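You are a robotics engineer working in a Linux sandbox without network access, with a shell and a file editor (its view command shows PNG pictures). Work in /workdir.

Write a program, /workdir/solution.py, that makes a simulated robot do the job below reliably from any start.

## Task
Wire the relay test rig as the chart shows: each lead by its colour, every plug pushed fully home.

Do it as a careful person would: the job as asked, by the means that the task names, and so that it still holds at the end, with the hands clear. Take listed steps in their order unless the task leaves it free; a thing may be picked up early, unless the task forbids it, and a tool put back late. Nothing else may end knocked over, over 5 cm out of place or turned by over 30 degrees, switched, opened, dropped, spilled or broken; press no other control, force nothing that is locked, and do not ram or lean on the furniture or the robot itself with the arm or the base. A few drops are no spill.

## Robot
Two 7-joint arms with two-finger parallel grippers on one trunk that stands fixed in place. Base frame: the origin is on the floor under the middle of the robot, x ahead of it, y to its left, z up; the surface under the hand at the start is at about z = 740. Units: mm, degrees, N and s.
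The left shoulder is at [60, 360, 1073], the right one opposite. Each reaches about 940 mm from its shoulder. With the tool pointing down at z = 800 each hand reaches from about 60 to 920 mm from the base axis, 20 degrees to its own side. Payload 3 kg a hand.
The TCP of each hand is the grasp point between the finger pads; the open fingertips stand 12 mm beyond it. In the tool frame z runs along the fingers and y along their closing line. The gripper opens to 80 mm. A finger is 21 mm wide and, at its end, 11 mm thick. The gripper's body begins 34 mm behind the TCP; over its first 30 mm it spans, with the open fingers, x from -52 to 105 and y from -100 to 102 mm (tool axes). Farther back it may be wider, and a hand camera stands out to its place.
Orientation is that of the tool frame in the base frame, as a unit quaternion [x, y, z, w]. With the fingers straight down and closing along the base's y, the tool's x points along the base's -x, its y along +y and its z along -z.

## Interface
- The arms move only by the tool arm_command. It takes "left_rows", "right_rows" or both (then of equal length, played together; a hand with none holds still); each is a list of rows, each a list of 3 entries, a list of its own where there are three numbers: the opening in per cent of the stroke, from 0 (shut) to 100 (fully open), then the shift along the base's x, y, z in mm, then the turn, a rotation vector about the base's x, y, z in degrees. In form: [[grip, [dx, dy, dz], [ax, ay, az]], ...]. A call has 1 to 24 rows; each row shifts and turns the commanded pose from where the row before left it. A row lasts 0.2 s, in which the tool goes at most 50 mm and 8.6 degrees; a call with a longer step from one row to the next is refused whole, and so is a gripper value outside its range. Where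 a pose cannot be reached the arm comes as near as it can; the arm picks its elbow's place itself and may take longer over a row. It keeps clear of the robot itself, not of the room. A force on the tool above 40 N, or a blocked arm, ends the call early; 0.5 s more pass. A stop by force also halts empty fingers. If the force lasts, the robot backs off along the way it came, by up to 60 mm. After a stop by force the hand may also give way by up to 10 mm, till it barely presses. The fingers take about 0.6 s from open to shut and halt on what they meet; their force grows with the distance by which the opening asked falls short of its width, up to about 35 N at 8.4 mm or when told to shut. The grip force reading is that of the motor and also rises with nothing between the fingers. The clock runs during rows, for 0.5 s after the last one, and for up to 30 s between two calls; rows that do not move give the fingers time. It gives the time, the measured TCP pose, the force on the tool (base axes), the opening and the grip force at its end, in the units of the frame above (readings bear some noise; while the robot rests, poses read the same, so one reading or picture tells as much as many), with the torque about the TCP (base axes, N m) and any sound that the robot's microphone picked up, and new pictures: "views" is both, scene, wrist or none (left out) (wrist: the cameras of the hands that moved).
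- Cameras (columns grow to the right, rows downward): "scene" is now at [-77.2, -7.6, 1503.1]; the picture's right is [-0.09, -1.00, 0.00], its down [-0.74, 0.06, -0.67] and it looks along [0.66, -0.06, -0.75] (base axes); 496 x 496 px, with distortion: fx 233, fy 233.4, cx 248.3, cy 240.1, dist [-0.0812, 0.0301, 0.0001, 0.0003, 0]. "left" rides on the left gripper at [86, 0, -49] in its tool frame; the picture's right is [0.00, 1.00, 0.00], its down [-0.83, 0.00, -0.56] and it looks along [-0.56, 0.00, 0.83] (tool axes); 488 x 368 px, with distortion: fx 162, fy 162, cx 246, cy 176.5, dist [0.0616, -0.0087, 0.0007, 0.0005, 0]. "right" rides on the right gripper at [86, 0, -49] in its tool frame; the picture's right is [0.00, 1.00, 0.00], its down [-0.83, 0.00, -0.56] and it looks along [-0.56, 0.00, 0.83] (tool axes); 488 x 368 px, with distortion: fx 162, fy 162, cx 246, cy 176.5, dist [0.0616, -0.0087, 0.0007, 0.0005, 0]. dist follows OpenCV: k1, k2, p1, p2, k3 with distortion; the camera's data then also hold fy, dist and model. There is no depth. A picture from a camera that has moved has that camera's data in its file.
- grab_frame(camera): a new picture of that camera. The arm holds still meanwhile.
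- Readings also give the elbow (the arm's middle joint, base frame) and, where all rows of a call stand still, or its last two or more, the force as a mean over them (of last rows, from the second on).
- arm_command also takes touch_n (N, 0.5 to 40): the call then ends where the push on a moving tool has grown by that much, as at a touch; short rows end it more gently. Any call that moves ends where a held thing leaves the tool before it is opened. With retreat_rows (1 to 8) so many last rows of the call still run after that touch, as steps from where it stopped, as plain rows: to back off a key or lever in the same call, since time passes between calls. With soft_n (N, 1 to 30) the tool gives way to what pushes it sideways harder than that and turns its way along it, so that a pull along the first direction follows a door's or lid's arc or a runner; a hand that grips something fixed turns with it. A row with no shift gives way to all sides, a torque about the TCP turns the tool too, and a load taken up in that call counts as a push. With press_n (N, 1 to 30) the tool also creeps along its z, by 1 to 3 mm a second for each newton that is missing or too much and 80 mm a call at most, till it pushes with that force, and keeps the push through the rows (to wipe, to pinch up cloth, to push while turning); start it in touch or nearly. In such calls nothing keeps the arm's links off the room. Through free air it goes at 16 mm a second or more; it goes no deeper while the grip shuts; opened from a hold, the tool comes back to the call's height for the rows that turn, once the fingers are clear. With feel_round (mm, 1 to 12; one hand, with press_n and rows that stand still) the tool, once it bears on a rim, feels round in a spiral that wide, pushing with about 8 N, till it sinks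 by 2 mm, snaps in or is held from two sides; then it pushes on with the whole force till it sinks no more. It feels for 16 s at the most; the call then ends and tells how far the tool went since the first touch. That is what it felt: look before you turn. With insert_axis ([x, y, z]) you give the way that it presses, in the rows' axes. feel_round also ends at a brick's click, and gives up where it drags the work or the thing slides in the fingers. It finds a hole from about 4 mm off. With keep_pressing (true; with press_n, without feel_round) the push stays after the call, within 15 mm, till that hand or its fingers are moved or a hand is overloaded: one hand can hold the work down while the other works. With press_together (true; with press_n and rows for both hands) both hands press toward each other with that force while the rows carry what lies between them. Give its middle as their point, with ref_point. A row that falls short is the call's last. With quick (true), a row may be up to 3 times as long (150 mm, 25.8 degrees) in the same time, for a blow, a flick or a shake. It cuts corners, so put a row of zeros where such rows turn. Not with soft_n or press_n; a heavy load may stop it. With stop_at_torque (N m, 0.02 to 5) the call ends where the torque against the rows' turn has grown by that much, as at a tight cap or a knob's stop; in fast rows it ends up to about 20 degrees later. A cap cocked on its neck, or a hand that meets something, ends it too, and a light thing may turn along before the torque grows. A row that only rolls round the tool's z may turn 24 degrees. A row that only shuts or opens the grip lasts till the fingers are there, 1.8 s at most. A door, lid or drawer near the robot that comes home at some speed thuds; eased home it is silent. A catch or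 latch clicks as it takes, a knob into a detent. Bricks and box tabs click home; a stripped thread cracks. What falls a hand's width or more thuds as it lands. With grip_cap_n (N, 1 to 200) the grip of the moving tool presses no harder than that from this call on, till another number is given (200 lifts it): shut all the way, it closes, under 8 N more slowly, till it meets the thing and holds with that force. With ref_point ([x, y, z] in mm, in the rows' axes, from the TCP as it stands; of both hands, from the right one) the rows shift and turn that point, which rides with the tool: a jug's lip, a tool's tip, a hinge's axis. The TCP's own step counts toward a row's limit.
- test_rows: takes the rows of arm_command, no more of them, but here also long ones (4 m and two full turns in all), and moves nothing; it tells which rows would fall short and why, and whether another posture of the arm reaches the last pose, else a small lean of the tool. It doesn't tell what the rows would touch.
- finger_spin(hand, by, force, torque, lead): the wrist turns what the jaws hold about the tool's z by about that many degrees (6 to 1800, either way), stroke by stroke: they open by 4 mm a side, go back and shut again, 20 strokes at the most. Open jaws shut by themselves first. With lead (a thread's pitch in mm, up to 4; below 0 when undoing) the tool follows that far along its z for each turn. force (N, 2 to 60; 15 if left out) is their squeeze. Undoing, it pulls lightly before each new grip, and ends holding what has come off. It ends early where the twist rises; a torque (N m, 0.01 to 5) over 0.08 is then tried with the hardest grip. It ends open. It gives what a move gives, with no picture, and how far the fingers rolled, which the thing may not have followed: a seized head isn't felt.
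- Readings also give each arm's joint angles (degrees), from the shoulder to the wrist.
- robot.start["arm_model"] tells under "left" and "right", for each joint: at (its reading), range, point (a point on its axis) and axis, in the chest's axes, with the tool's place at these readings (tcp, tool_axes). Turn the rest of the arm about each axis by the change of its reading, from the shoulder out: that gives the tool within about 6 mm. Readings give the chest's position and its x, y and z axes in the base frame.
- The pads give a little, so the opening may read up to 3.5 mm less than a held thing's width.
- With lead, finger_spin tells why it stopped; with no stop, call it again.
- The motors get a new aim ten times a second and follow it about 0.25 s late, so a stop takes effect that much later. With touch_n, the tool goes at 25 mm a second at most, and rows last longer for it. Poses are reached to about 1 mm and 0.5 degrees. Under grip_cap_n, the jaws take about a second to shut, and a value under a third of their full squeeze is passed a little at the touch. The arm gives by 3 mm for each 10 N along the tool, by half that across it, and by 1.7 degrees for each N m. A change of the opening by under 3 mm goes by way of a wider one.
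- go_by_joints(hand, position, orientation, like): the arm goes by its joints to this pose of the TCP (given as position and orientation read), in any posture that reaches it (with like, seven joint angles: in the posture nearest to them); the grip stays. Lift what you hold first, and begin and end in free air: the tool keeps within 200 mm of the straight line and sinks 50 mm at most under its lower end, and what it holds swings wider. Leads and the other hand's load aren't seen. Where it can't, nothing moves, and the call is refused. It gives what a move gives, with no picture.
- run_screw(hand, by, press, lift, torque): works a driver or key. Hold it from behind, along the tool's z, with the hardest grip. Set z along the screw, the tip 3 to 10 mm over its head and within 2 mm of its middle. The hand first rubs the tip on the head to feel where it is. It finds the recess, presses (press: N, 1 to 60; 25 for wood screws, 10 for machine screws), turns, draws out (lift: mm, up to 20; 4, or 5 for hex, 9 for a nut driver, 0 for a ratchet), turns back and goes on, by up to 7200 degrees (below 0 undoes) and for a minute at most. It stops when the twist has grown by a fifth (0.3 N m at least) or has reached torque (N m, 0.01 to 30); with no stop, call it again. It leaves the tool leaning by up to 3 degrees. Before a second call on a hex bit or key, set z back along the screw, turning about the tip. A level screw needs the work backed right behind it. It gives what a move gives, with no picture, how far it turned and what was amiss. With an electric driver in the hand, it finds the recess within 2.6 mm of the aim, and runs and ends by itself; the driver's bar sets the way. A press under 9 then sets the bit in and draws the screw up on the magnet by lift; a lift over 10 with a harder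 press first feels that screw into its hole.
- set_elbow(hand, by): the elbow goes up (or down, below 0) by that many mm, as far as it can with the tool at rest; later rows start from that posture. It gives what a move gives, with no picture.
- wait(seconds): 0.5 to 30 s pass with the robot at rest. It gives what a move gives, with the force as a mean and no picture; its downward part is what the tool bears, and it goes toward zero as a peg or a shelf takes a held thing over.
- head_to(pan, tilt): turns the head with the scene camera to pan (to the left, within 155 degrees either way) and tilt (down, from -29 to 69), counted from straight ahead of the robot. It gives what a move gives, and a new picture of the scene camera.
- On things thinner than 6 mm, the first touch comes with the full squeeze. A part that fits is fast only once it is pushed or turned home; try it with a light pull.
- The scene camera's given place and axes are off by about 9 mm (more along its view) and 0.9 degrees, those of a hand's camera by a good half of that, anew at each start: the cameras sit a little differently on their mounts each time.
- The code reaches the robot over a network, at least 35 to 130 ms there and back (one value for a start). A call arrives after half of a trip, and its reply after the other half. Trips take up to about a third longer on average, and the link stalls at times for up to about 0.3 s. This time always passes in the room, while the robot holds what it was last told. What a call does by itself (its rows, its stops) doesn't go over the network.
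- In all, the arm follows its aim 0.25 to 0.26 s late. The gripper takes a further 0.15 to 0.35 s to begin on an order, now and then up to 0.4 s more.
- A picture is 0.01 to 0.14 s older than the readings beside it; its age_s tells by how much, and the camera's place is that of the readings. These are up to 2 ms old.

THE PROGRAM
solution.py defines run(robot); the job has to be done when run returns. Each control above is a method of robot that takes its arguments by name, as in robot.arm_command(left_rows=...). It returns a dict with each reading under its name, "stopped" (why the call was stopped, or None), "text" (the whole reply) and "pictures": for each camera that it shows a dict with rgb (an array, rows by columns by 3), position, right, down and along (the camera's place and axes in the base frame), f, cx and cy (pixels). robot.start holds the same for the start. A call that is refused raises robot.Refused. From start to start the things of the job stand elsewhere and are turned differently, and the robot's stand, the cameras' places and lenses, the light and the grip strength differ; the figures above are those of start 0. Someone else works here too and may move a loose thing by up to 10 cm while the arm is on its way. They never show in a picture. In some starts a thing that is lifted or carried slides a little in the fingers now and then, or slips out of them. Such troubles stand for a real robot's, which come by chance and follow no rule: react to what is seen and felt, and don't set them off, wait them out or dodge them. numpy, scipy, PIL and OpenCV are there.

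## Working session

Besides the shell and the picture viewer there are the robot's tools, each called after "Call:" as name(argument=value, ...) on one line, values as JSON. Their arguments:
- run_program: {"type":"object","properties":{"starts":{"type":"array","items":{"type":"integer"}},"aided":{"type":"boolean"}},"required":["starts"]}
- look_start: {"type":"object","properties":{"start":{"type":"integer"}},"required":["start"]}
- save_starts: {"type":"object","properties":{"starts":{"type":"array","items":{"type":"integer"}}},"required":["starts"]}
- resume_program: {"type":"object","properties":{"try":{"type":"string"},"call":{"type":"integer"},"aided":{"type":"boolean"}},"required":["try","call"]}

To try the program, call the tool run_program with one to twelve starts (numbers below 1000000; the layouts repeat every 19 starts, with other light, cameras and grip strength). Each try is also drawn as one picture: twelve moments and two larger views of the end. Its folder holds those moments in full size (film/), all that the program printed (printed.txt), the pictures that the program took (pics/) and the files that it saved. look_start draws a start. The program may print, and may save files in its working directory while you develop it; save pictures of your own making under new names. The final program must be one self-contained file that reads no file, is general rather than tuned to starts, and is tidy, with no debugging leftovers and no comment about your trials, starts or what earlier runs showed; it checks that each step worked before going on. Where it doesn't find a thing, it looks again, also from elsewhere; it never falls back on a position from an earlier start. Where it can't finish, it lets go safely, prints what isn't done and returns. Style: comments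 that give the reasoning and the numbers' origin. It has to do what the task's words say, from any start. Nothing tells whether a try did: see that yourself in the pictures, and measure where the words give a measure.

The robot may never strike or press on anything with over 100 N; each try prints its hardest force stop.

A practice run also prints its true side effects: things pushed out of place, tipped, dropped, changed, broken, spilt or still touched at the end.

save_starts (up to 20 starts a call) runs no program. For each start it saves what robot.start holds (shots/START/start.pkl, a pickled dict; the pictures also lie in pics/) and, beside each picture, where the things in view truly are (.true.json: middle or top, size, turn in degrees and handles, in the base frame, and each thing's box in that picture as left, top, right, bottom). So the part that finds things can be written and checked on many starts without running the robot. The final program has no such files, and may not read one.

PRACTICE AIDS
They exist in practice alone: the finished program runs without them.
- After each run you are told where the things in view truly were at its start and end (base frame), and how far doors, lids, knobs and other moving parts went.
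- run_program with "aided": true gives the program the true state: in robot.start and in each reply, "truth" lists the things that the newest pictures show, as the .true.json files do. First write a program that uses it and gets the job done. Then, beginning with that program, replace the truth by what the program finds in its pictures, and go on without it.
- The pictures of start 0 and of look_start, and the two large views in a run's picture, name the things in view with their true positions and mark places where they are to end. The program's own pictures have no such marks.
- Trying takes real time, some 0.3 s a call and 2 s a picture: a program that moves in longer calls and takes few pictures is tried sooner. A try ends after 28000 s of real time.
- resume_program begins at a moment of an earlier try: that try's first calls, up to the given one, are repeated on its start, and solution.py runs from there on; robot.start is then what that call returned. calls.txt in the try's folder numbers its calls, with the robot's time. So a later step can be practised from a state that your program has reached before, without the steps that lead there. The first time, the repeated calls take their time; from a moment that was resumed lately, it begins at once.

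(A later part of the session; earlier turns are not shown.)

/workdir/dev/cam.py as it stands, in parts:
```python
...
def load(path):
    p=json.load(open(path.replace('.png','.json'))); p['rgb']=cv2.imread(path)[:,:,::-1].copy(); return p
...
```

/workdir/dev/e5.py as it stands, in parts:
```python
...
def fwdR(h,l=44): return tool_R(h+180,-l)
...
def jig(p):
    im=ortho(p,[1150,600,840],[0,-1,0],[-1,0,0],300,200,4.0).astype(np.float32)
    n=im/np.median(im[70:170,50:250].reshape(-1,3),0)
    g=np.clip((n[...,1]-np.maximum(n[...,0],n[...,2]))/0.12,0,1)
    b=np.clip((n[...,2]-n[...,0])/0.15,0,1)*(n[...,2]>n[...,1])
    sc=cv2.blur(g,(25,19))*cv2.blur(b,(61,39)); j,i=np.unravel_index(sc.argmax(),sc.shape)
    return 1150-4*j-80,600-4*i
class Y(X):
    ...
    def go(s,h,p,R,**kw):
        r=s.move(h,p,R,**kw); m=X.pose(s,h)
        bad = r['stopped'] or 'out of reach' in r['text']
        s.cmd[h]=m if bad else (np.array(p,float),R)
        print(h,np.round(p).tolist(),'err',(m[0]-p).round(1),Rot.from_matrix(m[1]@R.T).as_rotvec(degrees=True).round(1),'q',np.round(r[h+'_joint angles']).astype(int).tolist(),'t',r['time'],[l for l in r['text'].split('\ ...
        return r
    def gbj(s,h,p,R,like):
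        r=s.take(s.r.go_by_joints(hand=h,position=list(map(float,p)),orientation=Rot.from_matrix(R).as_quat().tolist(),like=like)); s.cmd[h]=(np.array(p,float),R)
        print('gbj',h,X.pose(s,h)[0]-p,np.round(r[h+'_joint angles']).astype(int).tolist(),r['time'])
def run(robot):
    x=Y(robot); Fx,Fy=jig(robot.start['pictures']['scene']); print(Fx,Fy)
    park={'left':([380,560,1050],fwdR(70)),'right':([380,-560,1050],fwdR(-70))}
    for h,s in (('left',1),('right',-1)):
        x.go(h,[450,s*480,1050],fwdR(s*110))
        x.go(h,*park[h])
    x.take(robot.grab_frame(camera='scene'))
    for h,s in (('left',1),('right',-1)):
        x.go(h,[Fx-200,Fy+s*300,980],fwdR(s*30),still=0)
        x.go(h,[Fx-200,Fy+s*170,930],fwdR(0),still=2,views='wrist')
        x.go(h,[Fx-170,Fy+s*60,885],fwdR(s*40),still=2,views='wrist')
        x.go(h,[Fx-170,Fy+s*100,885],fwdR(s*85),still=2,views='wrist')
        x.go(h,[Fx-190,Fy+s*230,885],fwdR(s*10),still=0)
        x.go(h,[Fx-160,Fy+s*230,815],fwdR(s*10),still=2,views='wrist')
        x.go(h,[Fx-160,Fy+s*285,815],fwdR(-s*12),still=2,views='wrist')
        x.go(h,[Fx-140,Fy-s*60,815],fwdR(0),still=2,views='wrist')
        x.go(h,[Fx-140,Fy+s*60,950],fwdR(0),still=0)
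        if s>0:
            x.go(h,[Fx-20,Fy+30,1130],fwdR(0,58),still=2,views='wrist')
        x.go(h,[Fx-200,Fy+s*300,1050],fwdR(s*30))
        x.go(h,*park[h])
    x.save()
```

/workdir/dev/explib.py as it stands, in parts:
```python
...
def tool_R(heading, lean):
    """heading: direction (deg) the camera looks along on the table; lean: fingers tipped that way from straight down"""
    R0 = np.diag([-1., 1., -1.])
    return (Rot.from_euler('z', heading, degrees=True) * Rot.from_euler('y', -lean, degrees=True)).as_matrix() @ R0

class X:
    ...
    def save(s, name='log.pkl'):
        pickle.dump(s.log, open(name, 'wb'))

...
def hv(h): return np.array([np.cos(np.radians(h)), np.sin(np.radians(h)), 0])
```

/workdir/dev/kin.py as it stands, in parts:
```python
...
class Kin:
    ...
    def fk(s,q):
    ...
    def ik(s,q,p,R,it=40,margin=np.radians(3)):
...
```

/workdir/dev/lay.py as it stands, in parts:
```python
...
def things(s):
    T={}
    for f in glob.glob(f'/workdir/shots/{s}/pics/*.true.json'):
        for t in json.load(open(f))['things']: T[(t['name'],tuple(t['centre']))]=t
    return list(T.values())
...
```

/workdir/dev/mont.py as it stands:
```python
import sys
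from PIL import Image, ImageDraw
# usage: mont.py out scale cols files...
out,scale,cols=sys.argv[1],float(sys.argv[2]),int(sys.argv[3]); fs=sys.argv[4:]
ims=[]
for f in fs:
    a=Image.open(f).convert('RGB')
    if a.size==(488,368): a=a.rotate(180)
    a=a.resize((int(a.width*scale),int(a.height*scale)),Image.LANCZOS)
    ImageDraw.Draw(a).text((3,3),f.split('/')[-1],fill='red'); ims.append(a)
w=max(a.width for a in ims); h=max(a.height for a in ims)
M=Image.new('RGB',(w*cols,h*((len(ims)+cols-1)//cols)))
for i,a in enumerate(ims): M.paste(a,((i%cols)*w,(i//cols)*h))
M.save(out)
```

View /workdir/tmp/a.png

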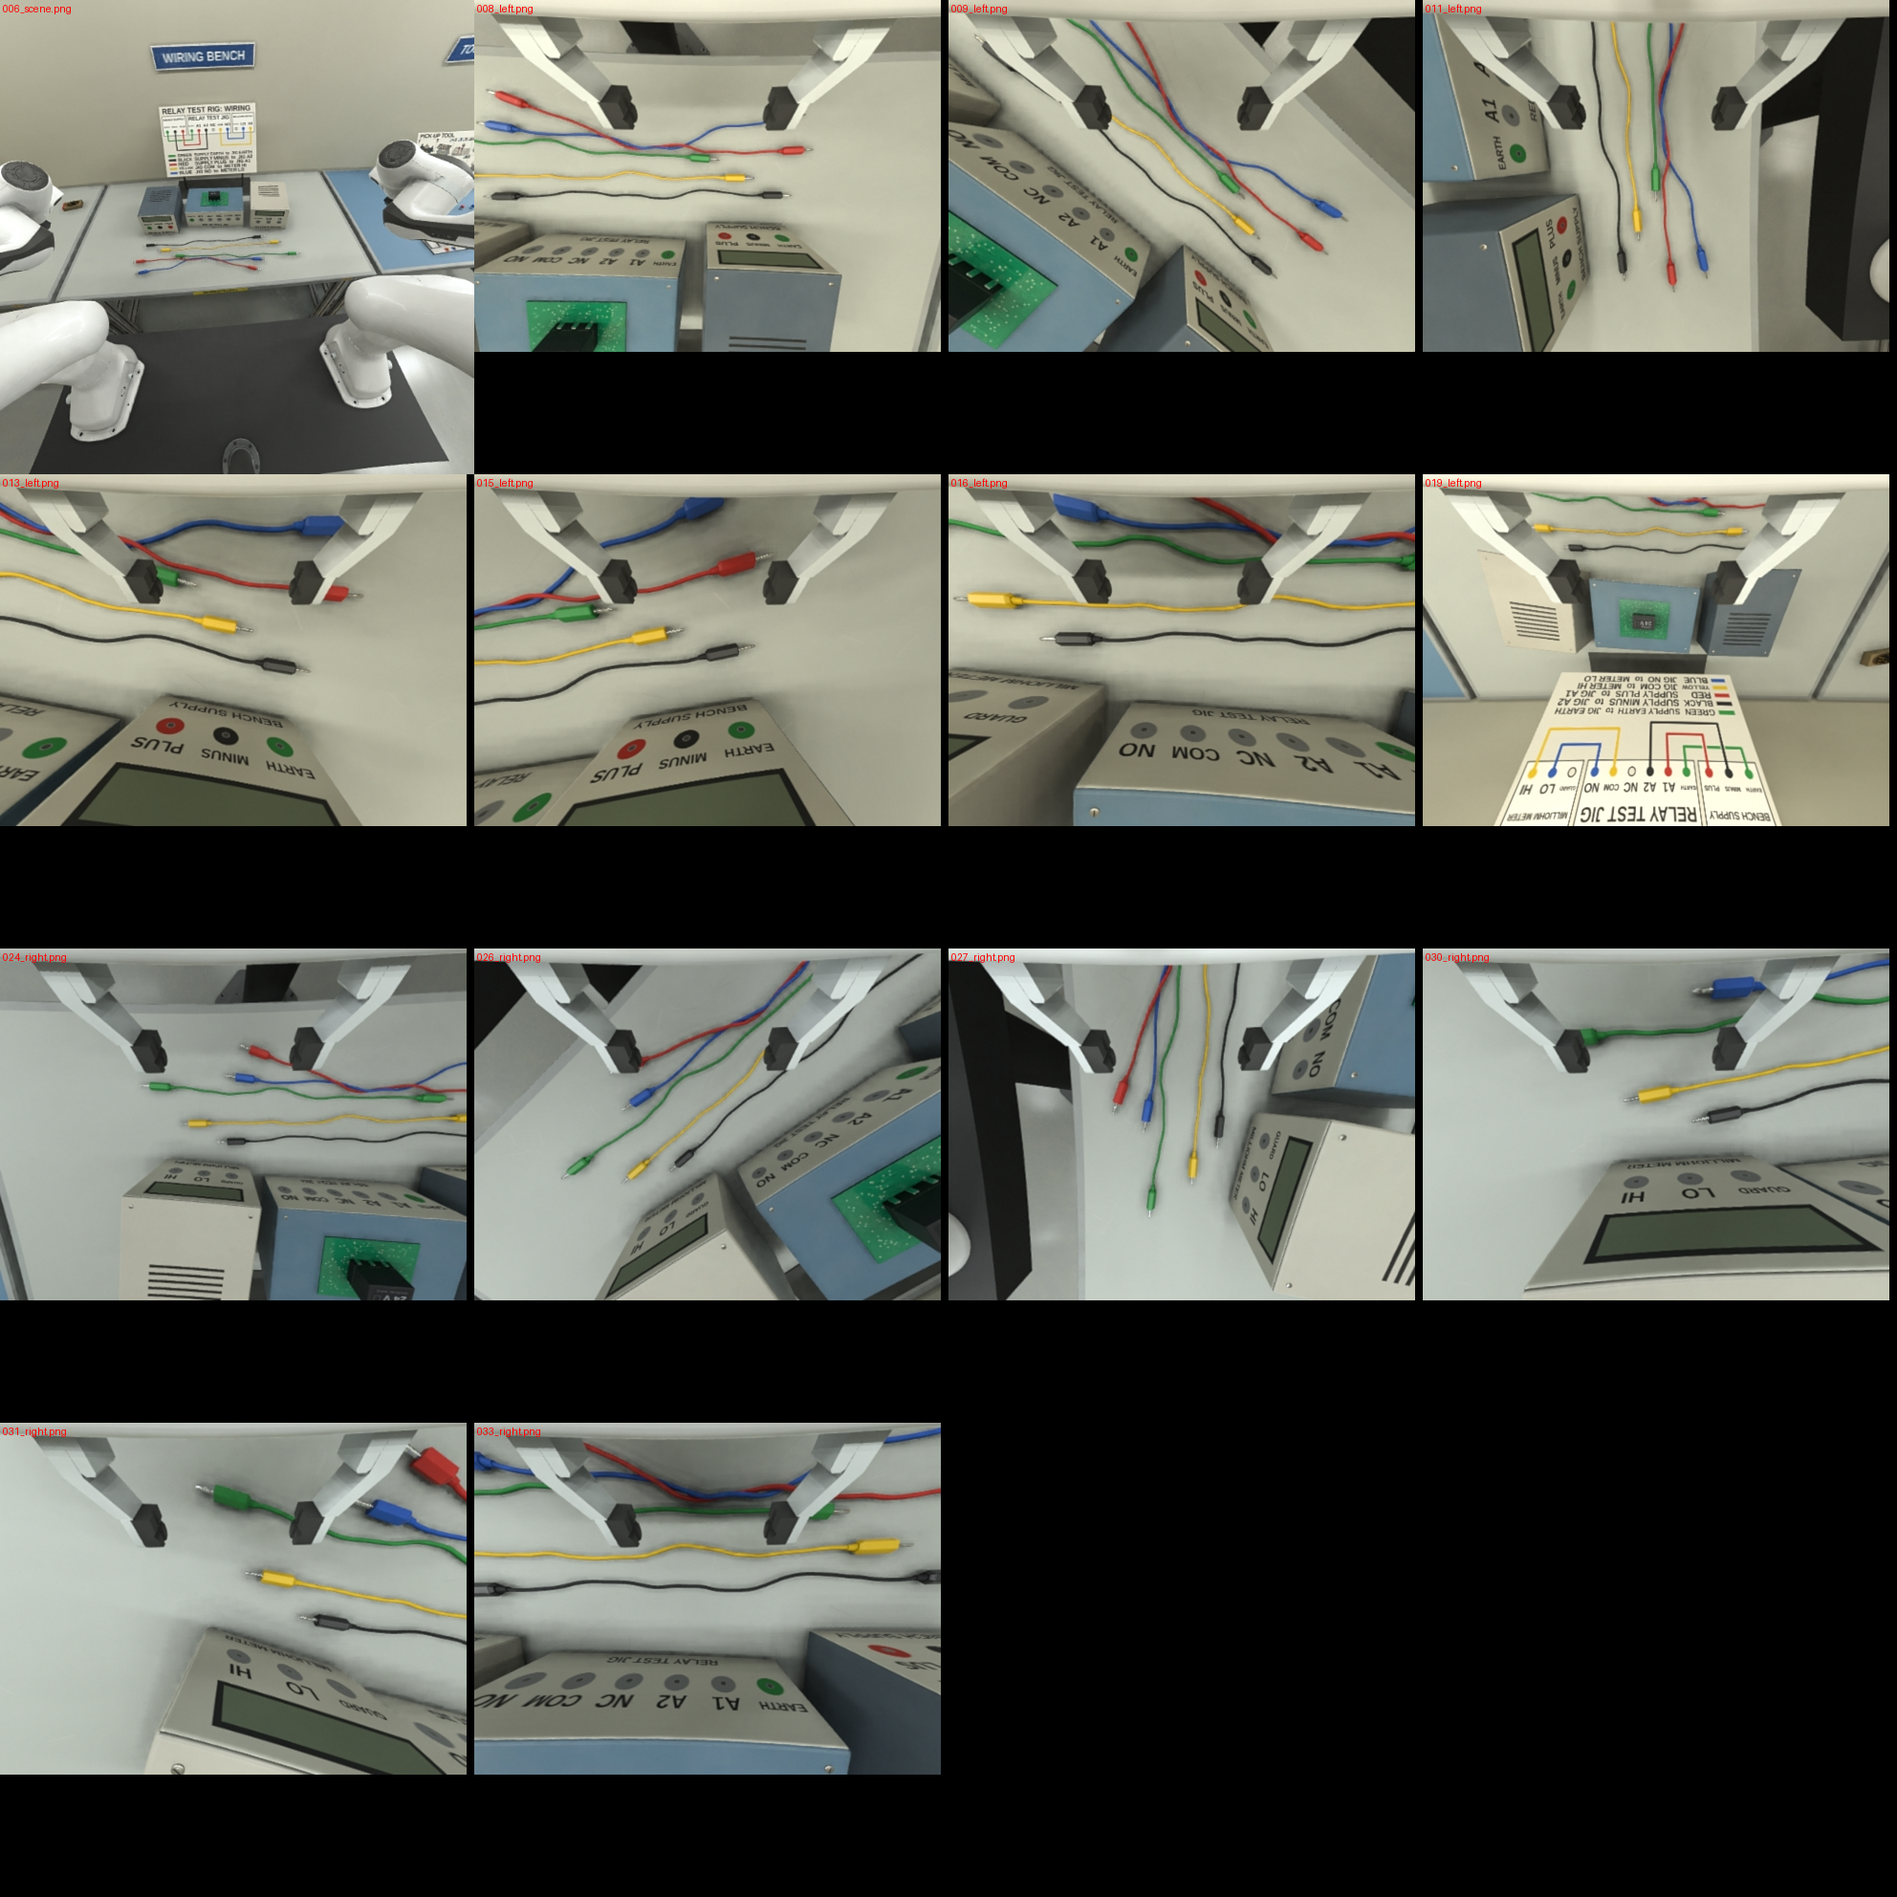

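```bash
cd /workdir/dev && sed -i 's/    if a.size==(488,368): a=a.rotate(180)/    pass/' mont.py && python - <<'EOF'
s=open('e5.py').read()
head=s[:s.index('def run(robot)')]
open('e6.py','w').write(head+'''
def trows(x,h,poses):
    p0,R0=x.cmd[h]; rows=[]
    for p,R in poses:
        p=np.array(p,float); rows.append([30,(p-p0).tolist(),Rot.from_matrix(R@R0.T).as_rotvec(degrees=True).tolist()]); p0,R0=p,R
    return x.r.test_rows(**{h+'_rows':rows})
def run(robot):
    x=Y(robot); out=[]
    park={'left':([400,560,1000],fwdR(70)),'right':([400,-560,1000],fwdR(-70))}
    for h,s in (('left',1),('right',-1)):
        x.go(h,[450,s*480,1050],fwdR(s*110))
        x.go(h,*park[h])
    t0=time.time()
    f=open('reach.txt','w')
    for hd in (-15,15):
        print('insert heading',hd,file=f)
        for X_ in (800,740,680,620,560,500,460):
            line=''
            for Y_ in range(480,-301,-60):
                S=np.array([X_,Y_,802.]); a=hv(hd)
                t=trows(x,'left',[([max(X_-170,380),Y_,950],fwdR(60)),(S-a*110+[0,0,30],fwdR(hd)),(S-a*22,fwdR(hd))])
                out.append((hd,X_,Y_,t['text'])); line+=' .' if 'every row' in t['text'] else ' X'
            print(X_,line,file=f)
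    for hd in (90,30,-30,-90):
        print('pick heading',hd,file=f)
        for X_ in (760,660,560,460,360,260):
            line=''
            for Y_ in range(500,-401,-100):
                S=np.array([X_,Y_,756.])
                t=trows(x,'left',[([500,Y_*0.5+150,950],fwdR((70+hd)/2)),(S+[0,0,120],fwdR(hd)),(S,fwdR(hd))])
                out.append((hd,X_,Y_,t['text'])); line+=' .' if 'every row' in t['text'] else ' X'
            print(X_,line,file=f)
    f.close(); pickle.dump(out,open('reach.pkl','wb')); print(time.time()-t0, t)
''')
EOF
cat explib.py e6.py > ../solution.py
```

```text
(no output)
```

Call:
run_program(starts=[0], aided=true)

```text
start 0: the program ran to its end; ended at 38 s after 440 calls; force stops 0; side effects: none; picture: runs/009_start0/film.png
truly, at the start (base frame, mm): red test lead middle [428.0, 120.0, 744.0]; red banana plug middle [442.0, 355.0, 746.0], turned -1.0 degrees; red banana plug middle [369.0, -106.0, 746.0], turned -29.0 degrees; blue test lead middle [420.0, 104.0, 743.0]; blue banana plug middle [389.0, 334.0, 746.0], turned 8.0 degrees; blue banana plug middle [411.0, -130.0, 746.0], turned 175.0 degrees; green test lead middle [440.0, -40.0, 742.0]; green banana plug middle [456.0, 196.0, 746.0], turned -159.0 degrees; green banana plug middle [423.0, -277.0, 746.0], turned 144.0 degrees; yellow test lead middle [490.0, 22.0, 742.0]; yellow banana plug middle [490.0, 259.0, 746.0], turned -153.0 degrees; yellow banana plug middle [489.0, -215.0, 746.0], turned 130.0 degrees; black test lead middle [522.0, 90.0, 742.0]; black banana plug middle [521.0, 327.0, 746.0], turned -20.0 degrees; black banana plug middle [524.0, -147.0, 746.0], turned 13.0 degrees; bench supply middle [673.0,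 270.0, 802.0], turned -92.0 degrees
truly, at the end (base frame, mm): red test lead middle [428.0, 120.0, 744.0]; red banana plug middle [442.0, 355.0, 746.0], turned -1.0 degrees; red banana plug middle [369.0, -106.0, 746.0], turned -29.0 degrees; blue test lead middle [420.0, 104.0, 743.0]; blue banana plug middle [389.0, 334.0, 746.0], turned 8.0 degrees; blue banana plug middle [411.0, -130.0, 746.0], turned 175.0 degrees; green test lead middle [440.0, -40.0, 742.0]; green banana plug middle [456.0, 196.0, 746.0], turned -159.0 degrees; green banana plug middle [423.0, -277.0, 746.0], turned 144.0 degrees; yellow test lead middle [490.0, 22.0, 742.0]; yellow banana plug middle [490.0, 259.0, 746.0], turned -153.0 degrees; yellow banana plug middle [489.0, -215.0, 746.0], turned 130.0 degrees; black test lead middle [522.0, 90.0, 742.0]; black banana plug middle [521.0, 327.0, 746.0], turned -20.0 degrees; black banana plug middle [524.0, -147.0, 746.0], turned 13.0 degrees; bench supply middle [673.0, 270.0, 802.0], turned -92.0 degrees
 'corners': [[380.0, -76.0, 746.0], [380.0, -76.0, 746.0], [443.0, 323.0, 746.0], [443.0, 323.0, 746.0]], 'top_z': 747.0}, {'name': 'red banana plug', 'centre': [442.0, 355.0, 746.0], 'size': [12.0, 14.0, 52.0], 'yaw': -1.0, 'tilt': 90, 'foot_top_z': [740.0, 752.0]}, {'name': 'red banana plug', 'centre': [369.0, -106.0, 746.0], 'size': [12.0, 14.0, 52.0], 'yaw': -29.0, 'tilt': 90, 'foot_top_z': [740.0, 752.0]}, {'name': 'blue test lead', 'centre': [420.0, 104.0, 743.0], 'corners': [[394.0, 303.0, 746.0], [416.0, -99.0, 746.0], [416.0, -99.0, 746.0], [394.0, 303.0, 746.0]], 'top_z': 746.0}, {'name': 'blue banana plug', 'centre': [389.0, 334.0, 746.0], 'size': [12.0, 14.0, 52.0], 'yaw': 8.0, 'tilt': 90, 'foot_top_z': [740.0, 752.0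]}, {'name': 'blue banana plug', 'centre': [411.0, -130.0, 746.0], 'size': [12.0, 14.0, 52.0], 'yaw': 175.0, 'tilt': 90, 'foot_top_z': [740.0, 752.0]}, {'name': 'green test lead', 'centre': [440.0, -40.0, 742.0], 'corners': [[426.0, -245.0, 746.0], [426.0, -245.0, 746.0], [454.0, 164.0, 746.0], [454.0, 164.0, 746.0]], 'top_z': 746.0}, {'name': 'green banana plug', 'centre': [456.0, 196.0, 746.0], 'size': [12.0, 14.0, 52.0], 'yaw': -159.0, 'tilt': 90, 'foot_top_z': [740.0, 752.0]}, {'name': 'green banana plug', 'centre': [423.0, -277.0, 746.0], 'size': [12.0, 14.0, 52.0], 'yaw': 144.0, 'tilt': 90, 'foot_top_z': [740.0, 752.0]}, {'name': 'yellow test lead', 'centre': [490.0, 22.0, 742.0], 'corners': [[490.0, 227.0, 746.0], [489.0, -183.0, 746.0], [489.0, -183.0, 746.0], [490.0, 227.0, 746.0]], 'top_z': 746.0}, {'name': 'yellow banana plug', 'centre': [490.0, 259.0, 746.0], 'size': [12.0, 14.0, 52.0], 'yaw': -153.0, 'tilt': 90, 'foot_top_z': [740.0, 752.0]}, {'name': 'yellow banana plug', 'centre': [489.0, -215.0, 746.0], 'size': [12.0, 14.0, 52.0], 'yaw': 130.0, 'tilt': 90, 'foot_top_z': [740.0, 752.0]}, {'name': 'black test lead', 'centre': [522.0, 90.0, 742.0], 'corners': [[522.0, 295.0, 746.0], [524.0, -115.0, 746.0], [524.0, -115.0, 746.0], [522.0, 295.0, 746.0]], 'top_z': 746.0}, {'name': 'black banana plug', 'centre': [521.0, 327.0, 746.0], 'size': [12.0, 14.0, 52.0], 'yaw': -20.0, 'tilt': 90, 'foot_top_z': [740.0, 752.0]}, {'name': 'black banana plug', 'centre': [524.0, -147.0, 746.0], 'size': [12.0, 14.0, 52.0], 'yaw': 13.0, 'tilt': 90, 'foot_top_z': [740.0, 752.0]}, {'name': 'bench supply', 'centre': [673.0, 270.0, 802.0], 'size': [150.0, 190.0, 125.0], 'yaw': -92.0, 'tilt': 0, 'foot_top_z': [740.0, 865.0]}], 'pictures': {}}
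```

```bash
cd /workdir && cat runs/009_start0/reach.txt; head -c 900 runs/009_start0/printed.txt; python -c "
import pickle
o=pickle.load(open('runs/009_start0/reach.pkl','rb'))
b=[x for x in o if 'every row' not in x[3]]
for x in b[::14]: print(x)
"
```

```text
insert heading -15
800  . . . . . . . . . . . X X X
740  . . . . . . . . . . . . X X
680  . . . . . . . . . . . . X X
620  . . . . . . . . . . . X X X
560  . X X . . . . . . . . X X X
500  X X X X X . . . . . . X X X
460  X X X X X . . . . . . X X X
insert heading 15
800  . . . . . . . . . . . X X X
740  . . . . . . . . . . . . X X
680  . . . . . . . . . . . . X X
620  . . . . . . . . . . . X X X
560  X . . . . . . . . . . X X X
500  X X X . . . . . . . . X X X
460  X X X X . . . . . . . X X X
pick heading 90
760  . . . . X X X X X X
660  . . . . . . X X X X
560  . . . . . . . X X X
460  . . . . . . . X X X
360  . . . . . . . . X X
260  X X . . . . . X X X
pick heading 30
760  . . . . . . . X X X
660  . . . . . . . X X X
560  . . . . . . . . X X
460  . . . . . . . . X X
360  X . . . . . . . X X
260  X X X X . . X X X X
pick heading -30
760  X . . . . . . X X X
660  . . . . . . . . X X
560  . . . . . . . . . X
460  . . . . . . . . . .
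360  . X X X . . . . . .
260  X X X X . . . . X X
pick heading -90
760  X X X X X X X X X X
660  X X X X X X X X X X
560  X X X X X X X X . X
460  X X X . X . . . . .
360  X X . . . . . . . .
260  X X X . . . . . . X
left [450, 480, 1050] err [-2.5  0.9 -1.2] [0.2 0.  0. ] q [0, -14, 0, 141, -42, 76, -51] t 2.8 []
left [400, 560, 1000] err [-2.  -0.6 -0.2] [ 0.3 -0.1 -0.1] q [-10, -30, -16, 165, -81, 37, -70] t 4.6 []
right [450, -480, 1050] err [-1.   0.1 -0.7] [ 0.1  0.2 -0. ] q [4, -14, -3, 140, -43, 77, -51] t 7.4 []
right [400, -560, 1000] err [ 0.3 -0.9  0.2] [-0.1  0.1  0. ] q [-7, -30, -19, 164, -82, 38, -70] t 9.0 []
136.7886447906494 {'stopped': None, 'text': "left hand would fall short: row 3 (row 3: the arm would meet the robot's body; short by 68.0 mm and 0.0 degrees; no clear posture reaches the last pose from here; it does with the tool turned by [-11.0, 8.0, -7.0] degrees about the base axes)", 'left hand would fall short': "row 3 (row 3: the arm would meet the robot's body; short by 68.0 mm and 0.0 degrees; no clear posture reaches the last pose from here; it does with the tool turne(-15, 800, -180, 'left hand would fall short: row 1, 2 (row 1: the arm is stretched; short by 29.0 mm and 0.0 degrees; another posture of the arm reaches the last pose)')
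(-15, 560, -300, 'left hand would fall short: row 1, 2 (row 1: the arm would meet the other arm; short by 137.0 mm and 1.0 degrees; another posture of the arm reaches the last pose)')
(-15, 460, -180, 'left hand would fall short: row 1 (row 1: the arm would meet the other arm; short by 3.0 mm and 0.0 degrees; another posture of the arm reaches the last pose)')
(15, 560, -180, 'left hand would fall short: row 1 (row 1: the arm would meet the other arm; short by 9.0 mm and 0.0 degrees; another posture of the arm reaches the last pose)')
(15, 460, -240, 'left hand would fall short: row 1, 2, 3 (row 1: the arm would meet the other arm; short by 70.0 mm and 1.0 degrees; another posture of the arm reaches the last pose)')
(90, 560, -400, 'left hand would fall short: row 2, 3 (row 2: the arm is stretched; short by 251.0 mm and 7.0 degrees; no clear posture reaches the last pose from here)')
(30, 660, -200, 'left hand would fall short: row 3 (row 3: the arm is stretched; short by 19.0 mm and 0.0 degrees; no clear posture reaches the last pose from here; it does with the tool turned by [-19.0, -11.0, -21.0] degrees about the base axes)')
(30, 260, -100, 'left hand would fall short: row 2 (row 2: the arm would meet the other arm; short by 14.0 mm and 1.0 degrees; another posture of the arm reaches the last pose)')
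(-30, 260, 500, "left hand would fall short: row 2, 3 (row 2: the arm would meet the robot's body; short by 142.0 mm and 26.0 degrees; another posture of the arm reaches the last pose)")
(-90, 760, -300, 'left hand would fall short: row 2, 3 (row 2: joint 2, 7 at its end (1 is at the shoulder); short by 72.0 mm and 14.0 degrees; no clear posture reaches the last pose from here)')
(-90, 560, 300, 'left hand would fall short: row 2, 3 (row 2: joint 5, 6 at its end (1 is at the shoulder); short by 23.0 mm and 19.0 degrees; another posture of the arm reaches the last pose)')
(-90, 260, 400, 'left hand would fall short: row 2, 3 (row 2: joint 5, 6 at its end (1 is at the shoulder); short by 66.0 mm and 21.0 degrees; another posture of the arm reaches the last pose)')
```

```bash
cd /workdir && python -c "
import pickle
o=pickle.load(open('runs/009_start0/reach.pkl','rb'))
b=[x for x in o if 'every row' not in x[3] and abs(x[0])==15 and x[2]>0]
for x in b: print(x[:3],x[3][28:200])
b=[x for x in o if 'every row' not in x[3] and abs(x[0])==15 and x[2]<0 and x[1]>700]
for x in b: print(x[:3],x[3][28:200])
"
python - <<'EOF'
import sys; sys.path.insert(0,'/workdir/dev')
from lay import *
for s in range(19):
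    T=things(s)
    print(s,[(t['name'][:5],t['centre'][:2],t['yaw']) for t in T if 'plug' not in t['name'] and 'lead' not in t['name']], 'x',min(t['centre'][0] for t in T if 'plug' in t['name']),max(t['centre'][0] for t in T if 'plug' in t['name']),'y',min(t['centre'][1] for t in T if 'plug' in t['name']),max(t['centre'][1] for t in T if 'plug' in t['name']))
EOF
```

```text
(-15, 560, 420) row 2 (row 2: joint 5 at its end (1 is at the shoulder); short by 60.0 mm and 33.0 degrees; another posture of the arm reaches the last pose)
(-15, 560, 360) row 2 (row 2: joint 5 at its end (1 is at the shoulder); short by 44.0 mm and 25.0 degrees; another posture of the arm reaches the last pose)
(-15, 500, 480) row 1, 2, 3 (row 1: the arm would meet the robot's body; short by 22.0 mm and 2.0 degrees; another posture of the arm reaches the last pose)
(-15, 500, 420) row 1, 2, 3 (row 1: the arm would meet the robot's body; short by 27.0 mm and 2.0 degrees; another posture of the arm reaches the last pose)
(-15, 500, 360) row 2, 3 (row 2: the arm would meet the robot's body; short by 111.0 mm and 68.0 degrees; another posture of the arm reaches the last pose)
(-15, 500, 300) row 2, 3 (row 2: joint 5 at its end (1 is at the shoulder); short by 26.0 mm and 16.0 degrees; another posture of the arm reaches the last pose)
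(-15, 500, 240) row 2, 3 (row 2: joint 5 at its end (1 is at the shoulder); short by 12.0 mm and 8.0 degrees; another posture of the arm reaches the last pose)
(-15, 460, 480) row 1, 2, 3 (row 1: the arm would meet the robot's body; short by 22.0 mm and 2.0 degrees; another posture of the arm reaches the last pose)
(-15, 460, 420) row 1, 2, 3 (row 1: the arm would meet the robot's body; short by 27.0 mm and 2.0 degrees; another posture of the arm reaches the last pose)
(-15, 460, 360) row 2, 3 (row 2: the arm would meet the robot's body; short by 115.0 mm and 70.0 degrees; another posture of the arm reaches the last pose)
(-15, 460, 300) row 2, 3 (row 2: the arm would meet the robot's body; short by 104.0 mm and 63.0 degrees; another posture of the arm reaches the last pose)
(-15, 460, 240) row 2, 3 (row 2: joint 5 at its end (1 is at the shoulder); short by 11.0 mm and 7.0 degrees; another posture of the arm reaches the last pose)
(15, 560, 480) row 2 (row 2: joint 5 at its end (1 is at the shoulder); short by 22.0 mm and 8.0 degrees; another posture of the arm reaches the last pose)
(15, 500, 480) row 1, 2, 3 (row 1: the arm would meet the robot's body; short by 22.0 mm and 2.0 degrees; another posture of the arm reaches the last pose)
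(15, 500, 420) row 1, 2, 3 (row 1: the arm would meet the robot's body; short by 27.0 mm and 2.0 degrees; another posture of the arm reaches the last pose)
(15, 500, 360) row 2 (row 2: the arm would meet the robot's body; short by 108.0 mm and 40.0 degrees; another posture of the arm reaches the last pose)
(15, 460, 480) row 1, 2, 3 (row 1: the arm would meet the robot's body; short by 22.0 mm and 2.0 degrees; another posture of the arm reaches the last pose)
(15, 460, 420) row 1, 2, 3 (row 1: the arm would meet the robot's body; short by 27.0 mm and 2.0 degrees; another posture of the arm reaches the last pose)
(15, 460, 360) row 2, 3 (row 2: joint 4 at its end (1 is at the shoulder); short by 108.0 mm and 40.0 degrees; another posture of the arm reaches the last pose)
(15, 460, 300) row 2 (row 2: the arm would meet the robot's body; short by 62.0 mm and 22.0 degrees; another posture of the arm reaches the last pose)
(-15, 800, -180) row 1, 2 (row 1: the arm is stretched; short by 29.0 mm and 0.0 degrees; another posture of the arm reaches the last pose)
(-15, 800, -240) row 1, 2, 3 (row 1: the arm is stretched; short by 84.0 mm and 1.0 degrees; no clear posture reaches the last pose from here)
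(-15, 800, -300) row 1, 2, 3 (row 1: the arm is stretched; short by 138.0 mm and 1.0 degrees; no clear posture reaches the last pose from here)
(-15, 740, -240) row 1, 2 (row 1: the arm is stretched; short by 47.0 mm and 1.0 degrees; another posture of the arm reaches the last pose)
(-15, 740, -300) row 1, 2, 3 (row 1: the arm is stretched; short by 107.0 mm and 1.0 degrees; no clear posture reaches the last pose from here)
(15, 800, -180) row 1, 2, 3 (row 1: the arm is stretched; short by 29.0 mm and 0.0 degrees; no clear posture reaches the last pose from here)
(15, 800, -240) row 1, 2, 3 (row 1: the arm is stretched; short by 84.0 mm and 1.0 degrees; no clear posture reaches the last pose from here)
(15, 800, -300) row 1, 2, 3 (row 1: the arm is stretched; short by 138.0 mm and 1.0 degrees; no clear posture reaches the last pose from here)
(15, 740, -240) row 1, 2, 3 (row 1: the arm is stretched; short by 47.0 mm and 1.0 degrees; no clear posture reaches the last pose from here)
(15, 740, -300) row 1, 2, 3 (row 1: the arm is stretched; short by 107.0 mm and 1.0 degrees; no clear posture reaches the last pose from here)
0 [('bench', [673.0, 270.0], -92.0)] x 369.0 524.0 y -277.0 355.0
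1 [('milli', [734.0, -259.0], -92.0)] x 391.0 582.0 y -352.0 305.0
2 [('milli', [774.0, -203.0], -86.0)] x 430.0 610.0 y -306.0 325.0
3 [('milli', [825.0, -259.0], -91.0)] x 490.0 676.0 y -344.0 349.0
4 [('milli', [665.0, -200.0], -85.0)] x 370.0 550.0 y -282.0 371.0
5 [('milli', [671.0, -230.0], -99.0)] x 323.0 534.0 y -304.0 329.0
6 [('milli', [719.0, -284.0], -95.0)] x 403.0 577.0 y -393.0 334.0
7 [('bench', [688.0, 115.0], -80.0)] x 344.0 561.0 y -456.0 182.0
8 [('bench', [630.0, 115.0], -93.0)] x 282.0 492.0 y -468.0 211.0
9 [('bench', [614.0, 204.0], -87.0)] x 278.0 474.0 y -341.0 307.0
10 [('milli', [665.0, -166.0], -96.0)] x 323.0 562.0 y -286.0 362.0
11 [('milli', [639.0, -260.0], -97.0)] x 277.0 479.0 y -338.0 271.0
12 [('bench', [668.0, 265.0], -85.0)] x 339.0 538.0 y -250.0 337.0
13 [('bench', [810.0, 212.0], -85.0)] x 484.0 702.0 y -314.0 355.0
14 [('milli', [890.0, -221.0], -90.0)] x 539.0 737.0 y -306.0 390.0
15 [('milli', [684.0, -226.0], -104.0)] x 362.0 527.0 y -286.0 352.0
16 [('milli', [625.0, -266.0], -95.0)] x 274.0 474.0 y -355.0 272.0
17 [('bench', [654.0, 100.0], -90.0)] x 293.0 511.0 y -465.0 230.0
18 [('bench', [673.0, 256.0], -93.0)] x 364.0 550.0 y -284.0 405.0
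```

```bash
cd /workdir/dev && cat > k2.py <<'EOF'
from kin import *
st=pickle.load(open('../shots/0/start.pkl','rb'))
K=Kin(st['arm_model']['left']); rng=np.random.default_rng(0)
S=np.array([60,360,1073.])
def swivel(P):
    w=P[:,4]-S; w/=np.linalg.norm(w,axis=1)[:,None]; e=P[:,3]-S; e-=w*(e*w).sum(1)[:,None]
    up=np.array([0,0,1.])-w*w[:,2:3]; up/=np.linalg.norm(up,axis=1)[:,None]; out=np.cross(up,w)
    return np.degrees(np.arctan2((e*out).sum(1),(e*up).sum(1)))
def line(p,hd):
    q=rng.uniform(K.lim[:,0],K.lim[:,1],(700,7)); q[:,3]=2.3; q[:,4]=rng.uniform(-2.8,0.5,700); q[:,5]=rng.uniform(0.3,2,700); q[:,6]=rng.uniform(-2,0.5,700)
    q,ok,sv,P=K.ik(q,np.array(p,float),tool_R(hd+180,-44),margin=0)
    sw=swivel(P); d=np.degrees(q); mg=np.minimum(d-np.degrees(K.lim[:,0]),np.degrees(K.lim[:,1])-d).min(1)
    ok&=(d[:,5]>5)&(d[:,4]<30)
    s=''
    for b in range(-60,121,15):
        m=ok&(abs(sw-b)<7.5); s+='%4s'%('%.0f'%mg[m].max() if m.any() else '-')
    return s
print(' '*16+''.join('%4d'%b for b in range(-60,121,15)))
for hd,xs,ys,z in ((90,(280,450,700),(400,200,50),756),(30,(350,450,700),(400,200,0),756),(-15,(410,500,750),(360,240,60),802),(15,(410,500,750),(360,240,60),802),(-90,(280,450,700),(0,-250),756)):
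    for x in xs:
        for y in ys: print('%4d %4d %4d  '%(hd,x,y)+line([x,y,z],hd))
EOF
python k2.py
```

```text
                 -60 -45 -30 -15   0  15  30  45  60  75  90 105 120
  90  280  400     -   1   5   7   7   7   7   7   7   6   5   3   -
  90  280  200     -  22  21  21  23  25  26  27  28  28  10   -   -
  90  280   50     -  45  45  45  46  47  49  49  36  19   9   -   -
  90  450  400     -  26  28  30  31  32  32  32  32  27  13   -   -
  90  450  200    36  42  42  43  45  46  47  47  37  25   7   -   -
  90  450   50    31  42  52  57  57  57  52  43  32  21   8   -   -
  90  700  400    28  37  45  49  50  49  45  38  29  19   7   -   -
  90  700  200    23  32  38  41  41  41  37  32  24  16   6   -   -
  90  700   50    10  14  16  17  17  17  15  12   9   5   -   -   -
  30  350  400     -   2  10   9   7   5   3   2   -   -   -   -   -
  30  350  200     -  20  20  19  18  17  16  14  13  12  10   3   -
  30  350    0    36  36  39  40  42  42  42  42  39  25  11   -   -
  30  450  400     -   -   8  15  18  18  18  16  12   7   0   -   -
  30  450  200     -  33  33  31  30  28  27  26  24  23  15   0   -
  30  450    0    34  45  48  50  51  51  51  48  36  21  10   -   -
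  30  700  400     -   -  36  41  41  41  38  34  29  21   5   -   -
  30  700  200     -   -  47  54  54  53  49  42  31  20   7   -   -
  30  700    0    23  33  40  43  43  42  39  33  25  15   5   -   -
 -15  410  360     -   -   -   -   -   -   -   -   2   7   9   8   -
 -15  410  240     -   -   -   -   -   -   1   3   3   3   1   -   -
 -15  410   60     -   -  11  23  27  28  27  25  23  19  13   2   -
 -15  500  360     -   -   -   -   -   -   -   4  12  15  13   1   -
 -15  500  240     -   -   -   -   -   -   6   9  11  11  10   2   -
 -15  500   60     -   -   -  16  24  26  27  26  24  20  13   -   -
 -15  750  360     -   -   -   -   -   -  36  37  29  18   6   -   -
 -15  750  240     -   -   -   -   -  27  35  35  29  17   6   -   -
 -15  750   60     -   -   -   -  39  45  43  36  28  17   6   -   -
  15  410  360     -   -   -   3   8   9   9   7   5   4   -   -   -
  15  410  240     -   0  21  20  17  14  12  10   9   7   6   3   -
  15  410   60     -  30  32  32  32  31  31  30  29  27  13   0   -
  15  500  360     -   -   -   4  11  15  17  17  16  13   9   3   -
  15  500  240     -   -  21  30  31  28  26  24  22  21  15   0   -
  15  500   60     -   -  43  43  43  42  41  40  39  26  13   -   -
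  15  750  360     -   -   -   -  40  41  40  37  33  21   8   -   -
  15  750  240     -   -   -  44  54  53  49  43  33  21   9   -   -
  15  750   60     -  31  45  48  49  48  44  38  29  19   7   -   -
 -90  280    0     -   -   -   -   -   -   -   -  15  18  10   -   -
 -90  280 -250     -   -   -   -   -   -   -  27  26  14   4   -   -
 -90  450    0     -   -   -   -   -   -   -   -  18  17   5   -   -
 -90  450 -250     -   -   -   -   -   -   -   -  20   9   0   -   -
 -90  700    0     -   -   -   -   -   -  36  31  17   1   -   -   -
 -90  700 -250     -   -   -   -   -   -   -   -   -   -   -   -   -
```

```bash
cd /workdir/dev && cat > k3.py <<'EOF'
from kin import *
st=pickle.load(open('../shots/0/start.pkl','rb'))
K=Kin(st['arm_model']['left']); rng=np.random.default_rng(0)
S=np.array([60,360,1073.])
def swivel(P):
    w=P[:,4]-S; w/=np.linalg.norm(w,axis=1)[:,None]; e=P[:,3]-S; e-=w*(e*w).sum(1)[:,None]
    up=np.array([0,0,1.])-w*w[:,2:3]; up/=np.linalg.norm(up,axis=1)[:,None]; out=np.cross(up,w)
    return np.degrees(np.arctan2((e*out).sum(1),(e*up).sum(1)))
def like(p,hd,b,lean=44):
    q=rng.uniform(K.lim[:,0],K.lim[:,1],(1500,7)); q[:,3]=2.3; q[:,4]=rng.uniform(-2.8,0.5,1500); q[:,5]=rng.uniform(0.3,2,1500); q[:,6]=rng.uniform(-2,0.5,1500)
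    q,ok,sv,P=K.ik(q,np.array(p,float),tool_R(hd+180,-lean),margin=0)
    sw=swivel(P); d=np.degrees(q); ok&=(d[:,5]>5)&(d[:,4]<30)&(d[:,1]>0)
    i=np.where(ok,abs(sw-b),999).argmin(); print(p,hd,sw[i].round(),d[i].round().astype(int).tolist(),P[i,3].round(),P[i,4].round())
if __name__=='__main__':
  for b in (30,45,60):
    like([560,560,1080],40,b); like([560,500,1050],60,b); like([500,450,1050],90,b); like([450,300,756],90,b); like([500,200,802],0,b)
  log=pickle.load(open('../runs/008_start0/log.pkl','rb'))
  q=np.radians([r['left_joint angles'] for r in log if 'left_joint angles' in r]); print(swivel(K.fk(q)[2]).round())
EOF
python k3.py
```

```text
[560, 560, 1080] 40 29.0 [-135, 30, 116, 141, -86, 35, -98] [  23.  500. 1366.] [ 387.  529. 1220.]
[560, 500, 1050] 60 30.0 [-117, 31, 114, 140, -85, 61, -73] [  68.  513. 1362.] [ 425.  434. 1217.]
[500, 450, 1050] 90 31.0 [-105, 31, 117, 138, -68, 89, -48] [  97.  507. 1362.] [ 434.  348. 1240.]
[450, 300, 756] 90 30.0 [-28, 41, 48, 136, -77, 75, -8] [ 309.  422. 1276.] [438. 219. 966.]
[500, 200, 802] 0 30.0 [-44, 35, 58, 147, -141, 45, -46] [ 266.  460. 1306.] [400. 263. 994.]
[560, 560, 1080] 40 45.0 [-125, 44, 111, 141, -94, 49, -98] [   9.  568. 1319.] [ 387.  529. 1220.]
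[560, 500, 1050] 60 45.0 [-108, 44, 109, 140, -92, 74, -73] [  73.  576. 1318.] [ 425.  434. 1217.]
[500, 450, 1050] 90 45.0 [-95, 44, 112, 137, -75, 101, -45] [ 118.  566. 1320.] [ 438.  351. 1242.]
[450, 300, 756] 90 45.0 [-39, 52, 59, 136, -85, 87, -6] [ 318.  481. 1232.] [441. 219. 966.]
[500, 200, 802] 0 45.0 [-55, 49, 66, 149, -142, 54, -58] [ 270.  531. 1256.] [390. 274. 984.]
[560, 560, 1080] 40 60.0 [-118, 59, 109, 141, -100, 63, -100] [   7.  622. 1261.] [ 386.  527. 1219.]
[560, 500, 1050] 60 60.0 [-102, 58, 108, 140, -99, 87, -74] [  85.  626. 1261.] [ 424.  433. 1216.]
[500, 450, 1050] 90 60.0 [-89, 58, 111, 137, -82, 113, -43] [ 144.  609. 1267.] [ 440.  353. 1244.]
[450, 300, 756] 90 60.0 [-47, 66, 67, 136, -93, 101, -6] [ 320.  530. 1173.] [441. 219. 966.]
[500, 200, 802] 0 60.0 [-63, 63, 69, 151, -145, 62, -69] [ 263.  586. 1192.] [379. 282. 973.]
[ 0. 14. 14. 14.  1. -1.  3.  5. -0.  0. 64. 76. 74. 74. 46. 54. 54. 53.
 54. 54. 54. 54. 54. 54. 54. 54. 54.]
```

```bash
cd /workdir/dev && python - <<'EOF'
s=open('e5.py').read()
head=s[:s.index('def run(robot)')]
open('e7.py','w').write(head+'''
def trows(x,h,poses):
    p0,R0=x.cmd[h]; rows=[]
    for p,R in poses:
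        p=np.array(p,float); rows.append([30,(p-p0).tolist(),Rot.from_matrix(R@R0.T).as_rotvec(degrees=True).tolist()]); p0,R0=p,R
    return x.r.test_rows(**{h+'_rows':rows})
def run(robot):
    x=Y(robot); out=[]; Fx,Fy=jig(robot.start['pictures']['scene'])
    park={'left':([540,560,1080],fwdR(60)),'right':([540,-560,1080],fwdR(-60))}
    like=[-108,55,108,140,-97,80,-74]
    for h,s in (('left',1),('right',-1)):
        x.go(h,[520,s*480,1080],fwdR(s*100))
        try: x.gbj(h,*park[h],like)
        except robot.Refused as e: print('refused',e)
    f=open('reach.txt','w')
    for hd in (-15,15):
        print('insert heading',hd,file=f)
        for X_ in (800,560,500,460):
            line=''
            for Y_ in range(420,-121,-90):
                S=np.array([X_,Y_,802.]); a=hv(hd); P=np.array([X_-160,330,756.])
                t=trows(x,'left',[(P+[0,0,150],fwdR(90)),(P,fwdR(90)),(P+[0,0,70],fwdR(90)),(S-a*100+[0,0,30],fwdR(hd)),(S-a*22,fwdR(hd))])
                out.append((hd,X_,Y_,t['text'])); line+=' .' if 'every row' in t['text'] else ' X'
            print(X_,line,file=f)
    for hd in (90,30,-30,-90):
        print('pick heading',hd,file=f)
        for X_ in (740,600,460,360,260):
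            line=''
            for Y_ in range(450,-301,-150):
                S=np.array([X_,Y_,756.])
                t=trows(x,'left',[([520,Y_*0.5+150,950],fwdR((60+hd)/2)),(S+[0,0,100],fwdR(hd)),(S,fwdR(hd))])
                out.append((hd,X_,Y_,t['text'])); line+=' .' if 'every row' in t['text'] else ' X'
            print(X_,line,file=f)
    f.close(); pickle.dump(out,open('reach.pkl','wb'))
    for h,s in (('left',1),('right',-1)):
        x.go(h,[Fx-180,Fy+s*170,930],fwdR(s*5),still=2,views='wrist')
        x.go(h,[Fx-180,Fy+s*100,890],fwdR(s*80),still=2,views='wrist')
        x.go(h,[Fx-140,Fy+s*50,860],fwdR(-s*35),still=2,views='wrist')
        x.go(h,[Fx-150,Fy+s*210,840],fwdR(s*15),still=2,views='wrist')
        x.go(h,[Fx-140,Fy+s*200,950],fwdR(s*15),still=0)
        if s>0:
            x.go(h,[Fx-20,Fy+30,1080],fwdR(0,80),still=2,views='wrist')
        x.go(h,*park[h])
    x.save()
''')
EOF
cat explib.py e7.py > ../solution.py
```

```text
(no output)
```

Call:
run_program(starts=[16], aided=true)

```text
start 16: the program ran to its end; ended at 70 s after 193 calls; force stops 0; side effects: none; picture: runs/010_start16/film.png
truly, at the start (base frame, mm): red test lead middle [285.0, -118.0, 742.0]; red banana plug middle [296.0, 119.0, 746.0], turned -157.0 degrees; red banana plug middle [274.0, -355.0, 746.0], turned 31.0 degrees; blue test lead middle [328.0, 35.0, 742.0]; blue banana plug middle [321.0, 272.0, 746.0], turned -11.0 degrees; blue banana plug middle [336.0, -202.0, 746.0], turned 35.0 degrees; green test lead middle [402.0, -95.0, 742.0]; green banana plug middle [392.0, 142.0, 746.0], turned -146.0 degrees; green banana plug middle [411.0, -331.0, 746.0], turned 145.0 degrees; yellow test lead middle [434.0,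 32.0, 742.0]; yellow banana plug middle [428.0, 268.0, 746.0], turned -152.0 degrees; yellow banana plug middle [440.0, -205.0, 746.0], turned 131.0 degrees; black test lead middle [462.0, -91.0, 742.0]; black banana plug middle [474.0, 145.0, 746.0], turned -23.0 degrees; black banana plug middle [453.0, -328.0, 746.0], turned 11.0 degrees; milliohm meter middle [625.0, -266.0, 802.0], turned -95.0 degrees
truly, at the end (base frame, mm): red test lead middle [285.0, -118.0, 742.0]; red banana plug middle [296.0, 119.0, 746.0], turned -157.0 degrees; red banana plug middle [274.0, -355.0, 746.0], turned 31.0 degrees; blue test lead middle [328.0, 35.0, 742.0]; blue banana plug middle [321.0, 272.0, 746.0], turned -11.0 degrees; blue banana plug middle [336.0, -202.0, 746.0], turned 35.0 degrees; green test lead middle [402.0, -95.0, 742.0]; green banana plug middle [392.0, 142.0, 746.0], turned -146.0 degrees; green banana plug middle [411.0, -331.0, 746.0], turned 145.0 degrees; yellow test lead middle [434.0, 32.0, 742.0]; yellow banana plug middle [428.0, 268.0, 746.0], turned -152.0 degrees; yellow banana plug middle [440.0, -205.0, 746.0], turned 131.0 degrees; black test lead middle [462.0, -91.0, 742.0]; black banana plug middle [474.0, 145.0, 746.0], turned -23.0 degrees; black banana plug middle [453.0, -328.0, 746.0], turned 11.0 degrees; milliohm meter middle [625.0, -266.0, 802.0], turned -95.0 degrees
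left [520, 480, 1080] err [ 2.7 -1.   0.4] [-0.3  0.2 -0. ] q [6, -8, -5, 130, -46, 74, -60] t 3.1 []
gbj left [-0.1  0.1  0.1] [-115, 55, 113, 141, -96, 78, -82] 7.7
right [520, -480, 1080] err [-2.1 -0.9 -0.8] [-0.2  0.4  0.1] q [3, -8, -2, 131, -46, 74, -60] t 10.7 []
gbj right [-0.4 -0.3  0.6] [-115, 55, 113, 141, -96, 78, -82] 15.3
left [334, 170, 930] err [ 96.8 184.3  72.1] [ 0.3 -0.  26.1] q [-144, 42, 147, 170, -90, 43, -76] t 36.9 ["left hand out of reach, approached as far as the arm can: row 6 (row 6: the arm would meet the robot's body; short by 9.0 mm and 1.0 degrees)"]
left [334, 100, 890] err [ 0.9 -0.1 -0.5] [-0.  -0.3 -0.1] q [-83, -11, 140, 139, -25, 67, -28] t 39.2 []
left [374, 50, 860] err [ 2.7  1.6 -0.3] [-0.3  0.4  0.1] q [-114, -7, 159, 147, -164, 18, -6] t 43.6 []
left [364, 210, 840] err [ 1.3  1.5 -1.4] [-0.2  0.  -0.1] q [-111, 2, 144, 166, -116, 36, -21] t 46.0 []
left [374, 200, 950] err [ 1.9  0.8 -1.3] [-0.2  0.2 -0.2] q [-122, 30, 154, 171, -91, 42, -58] t 47.6 []
left [494, 30, 1080] err [-0.2  0.7 -1.1] [-0.1 -0.2 -0.2] q [-89, 11, 139, 144, -118, 61, -43] t 49.8 []
left [540, 560, 1080] err [ 0.9  2.7 -1.8] [-0.3 -0.1 -0. ] q [-122, 43, 114, 140, -90, 67, -81] t 52.8 []
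right [334, -170, 930] err [ 102.1 -194.1   74.5] [  0.   -0.1 -27.7] q [-143, 42, 144, 169, -90, 45, -76] t 55.5 ["right hand out of reach, approached as far as the arm can: row 6 (row 6: the arm would meet the robot's body; short by 20.0 mm and 2.0 degrees)"]
right [334, -100, 890] err [ 1.1  1.6 -1.8] [0.  0.1 0.5] q [-83, -12, 139, 139, -24, 67, -29] t 57.9 []
right [374, -50, 860] err [ 0.7 -0.2 -0.9] [0.  0.1 0.3] q [-115, -7, 160, 148, -164, 18, -7] t 62.2 []
right [364, -210, 840] err [ 2.6 -0.4 -0.7] [0.  0.2 0.3] q [-113, 2, 145, 166, -116, 36, -22] t 64.7 []
right [374, -200, 950] err [ 1.2 -2.1 -0.3] [-0.   0.3  0.5] q [-125, 30, 156, 171, -91, 41, -58] t 65.9 []
right [540, -560, 1080] err [ 3.2 -0.5  2.3] [-0.1  0.1  0.6] q [-135, 29, 122, 140, -81, 53, -83] t 69.6 []
```

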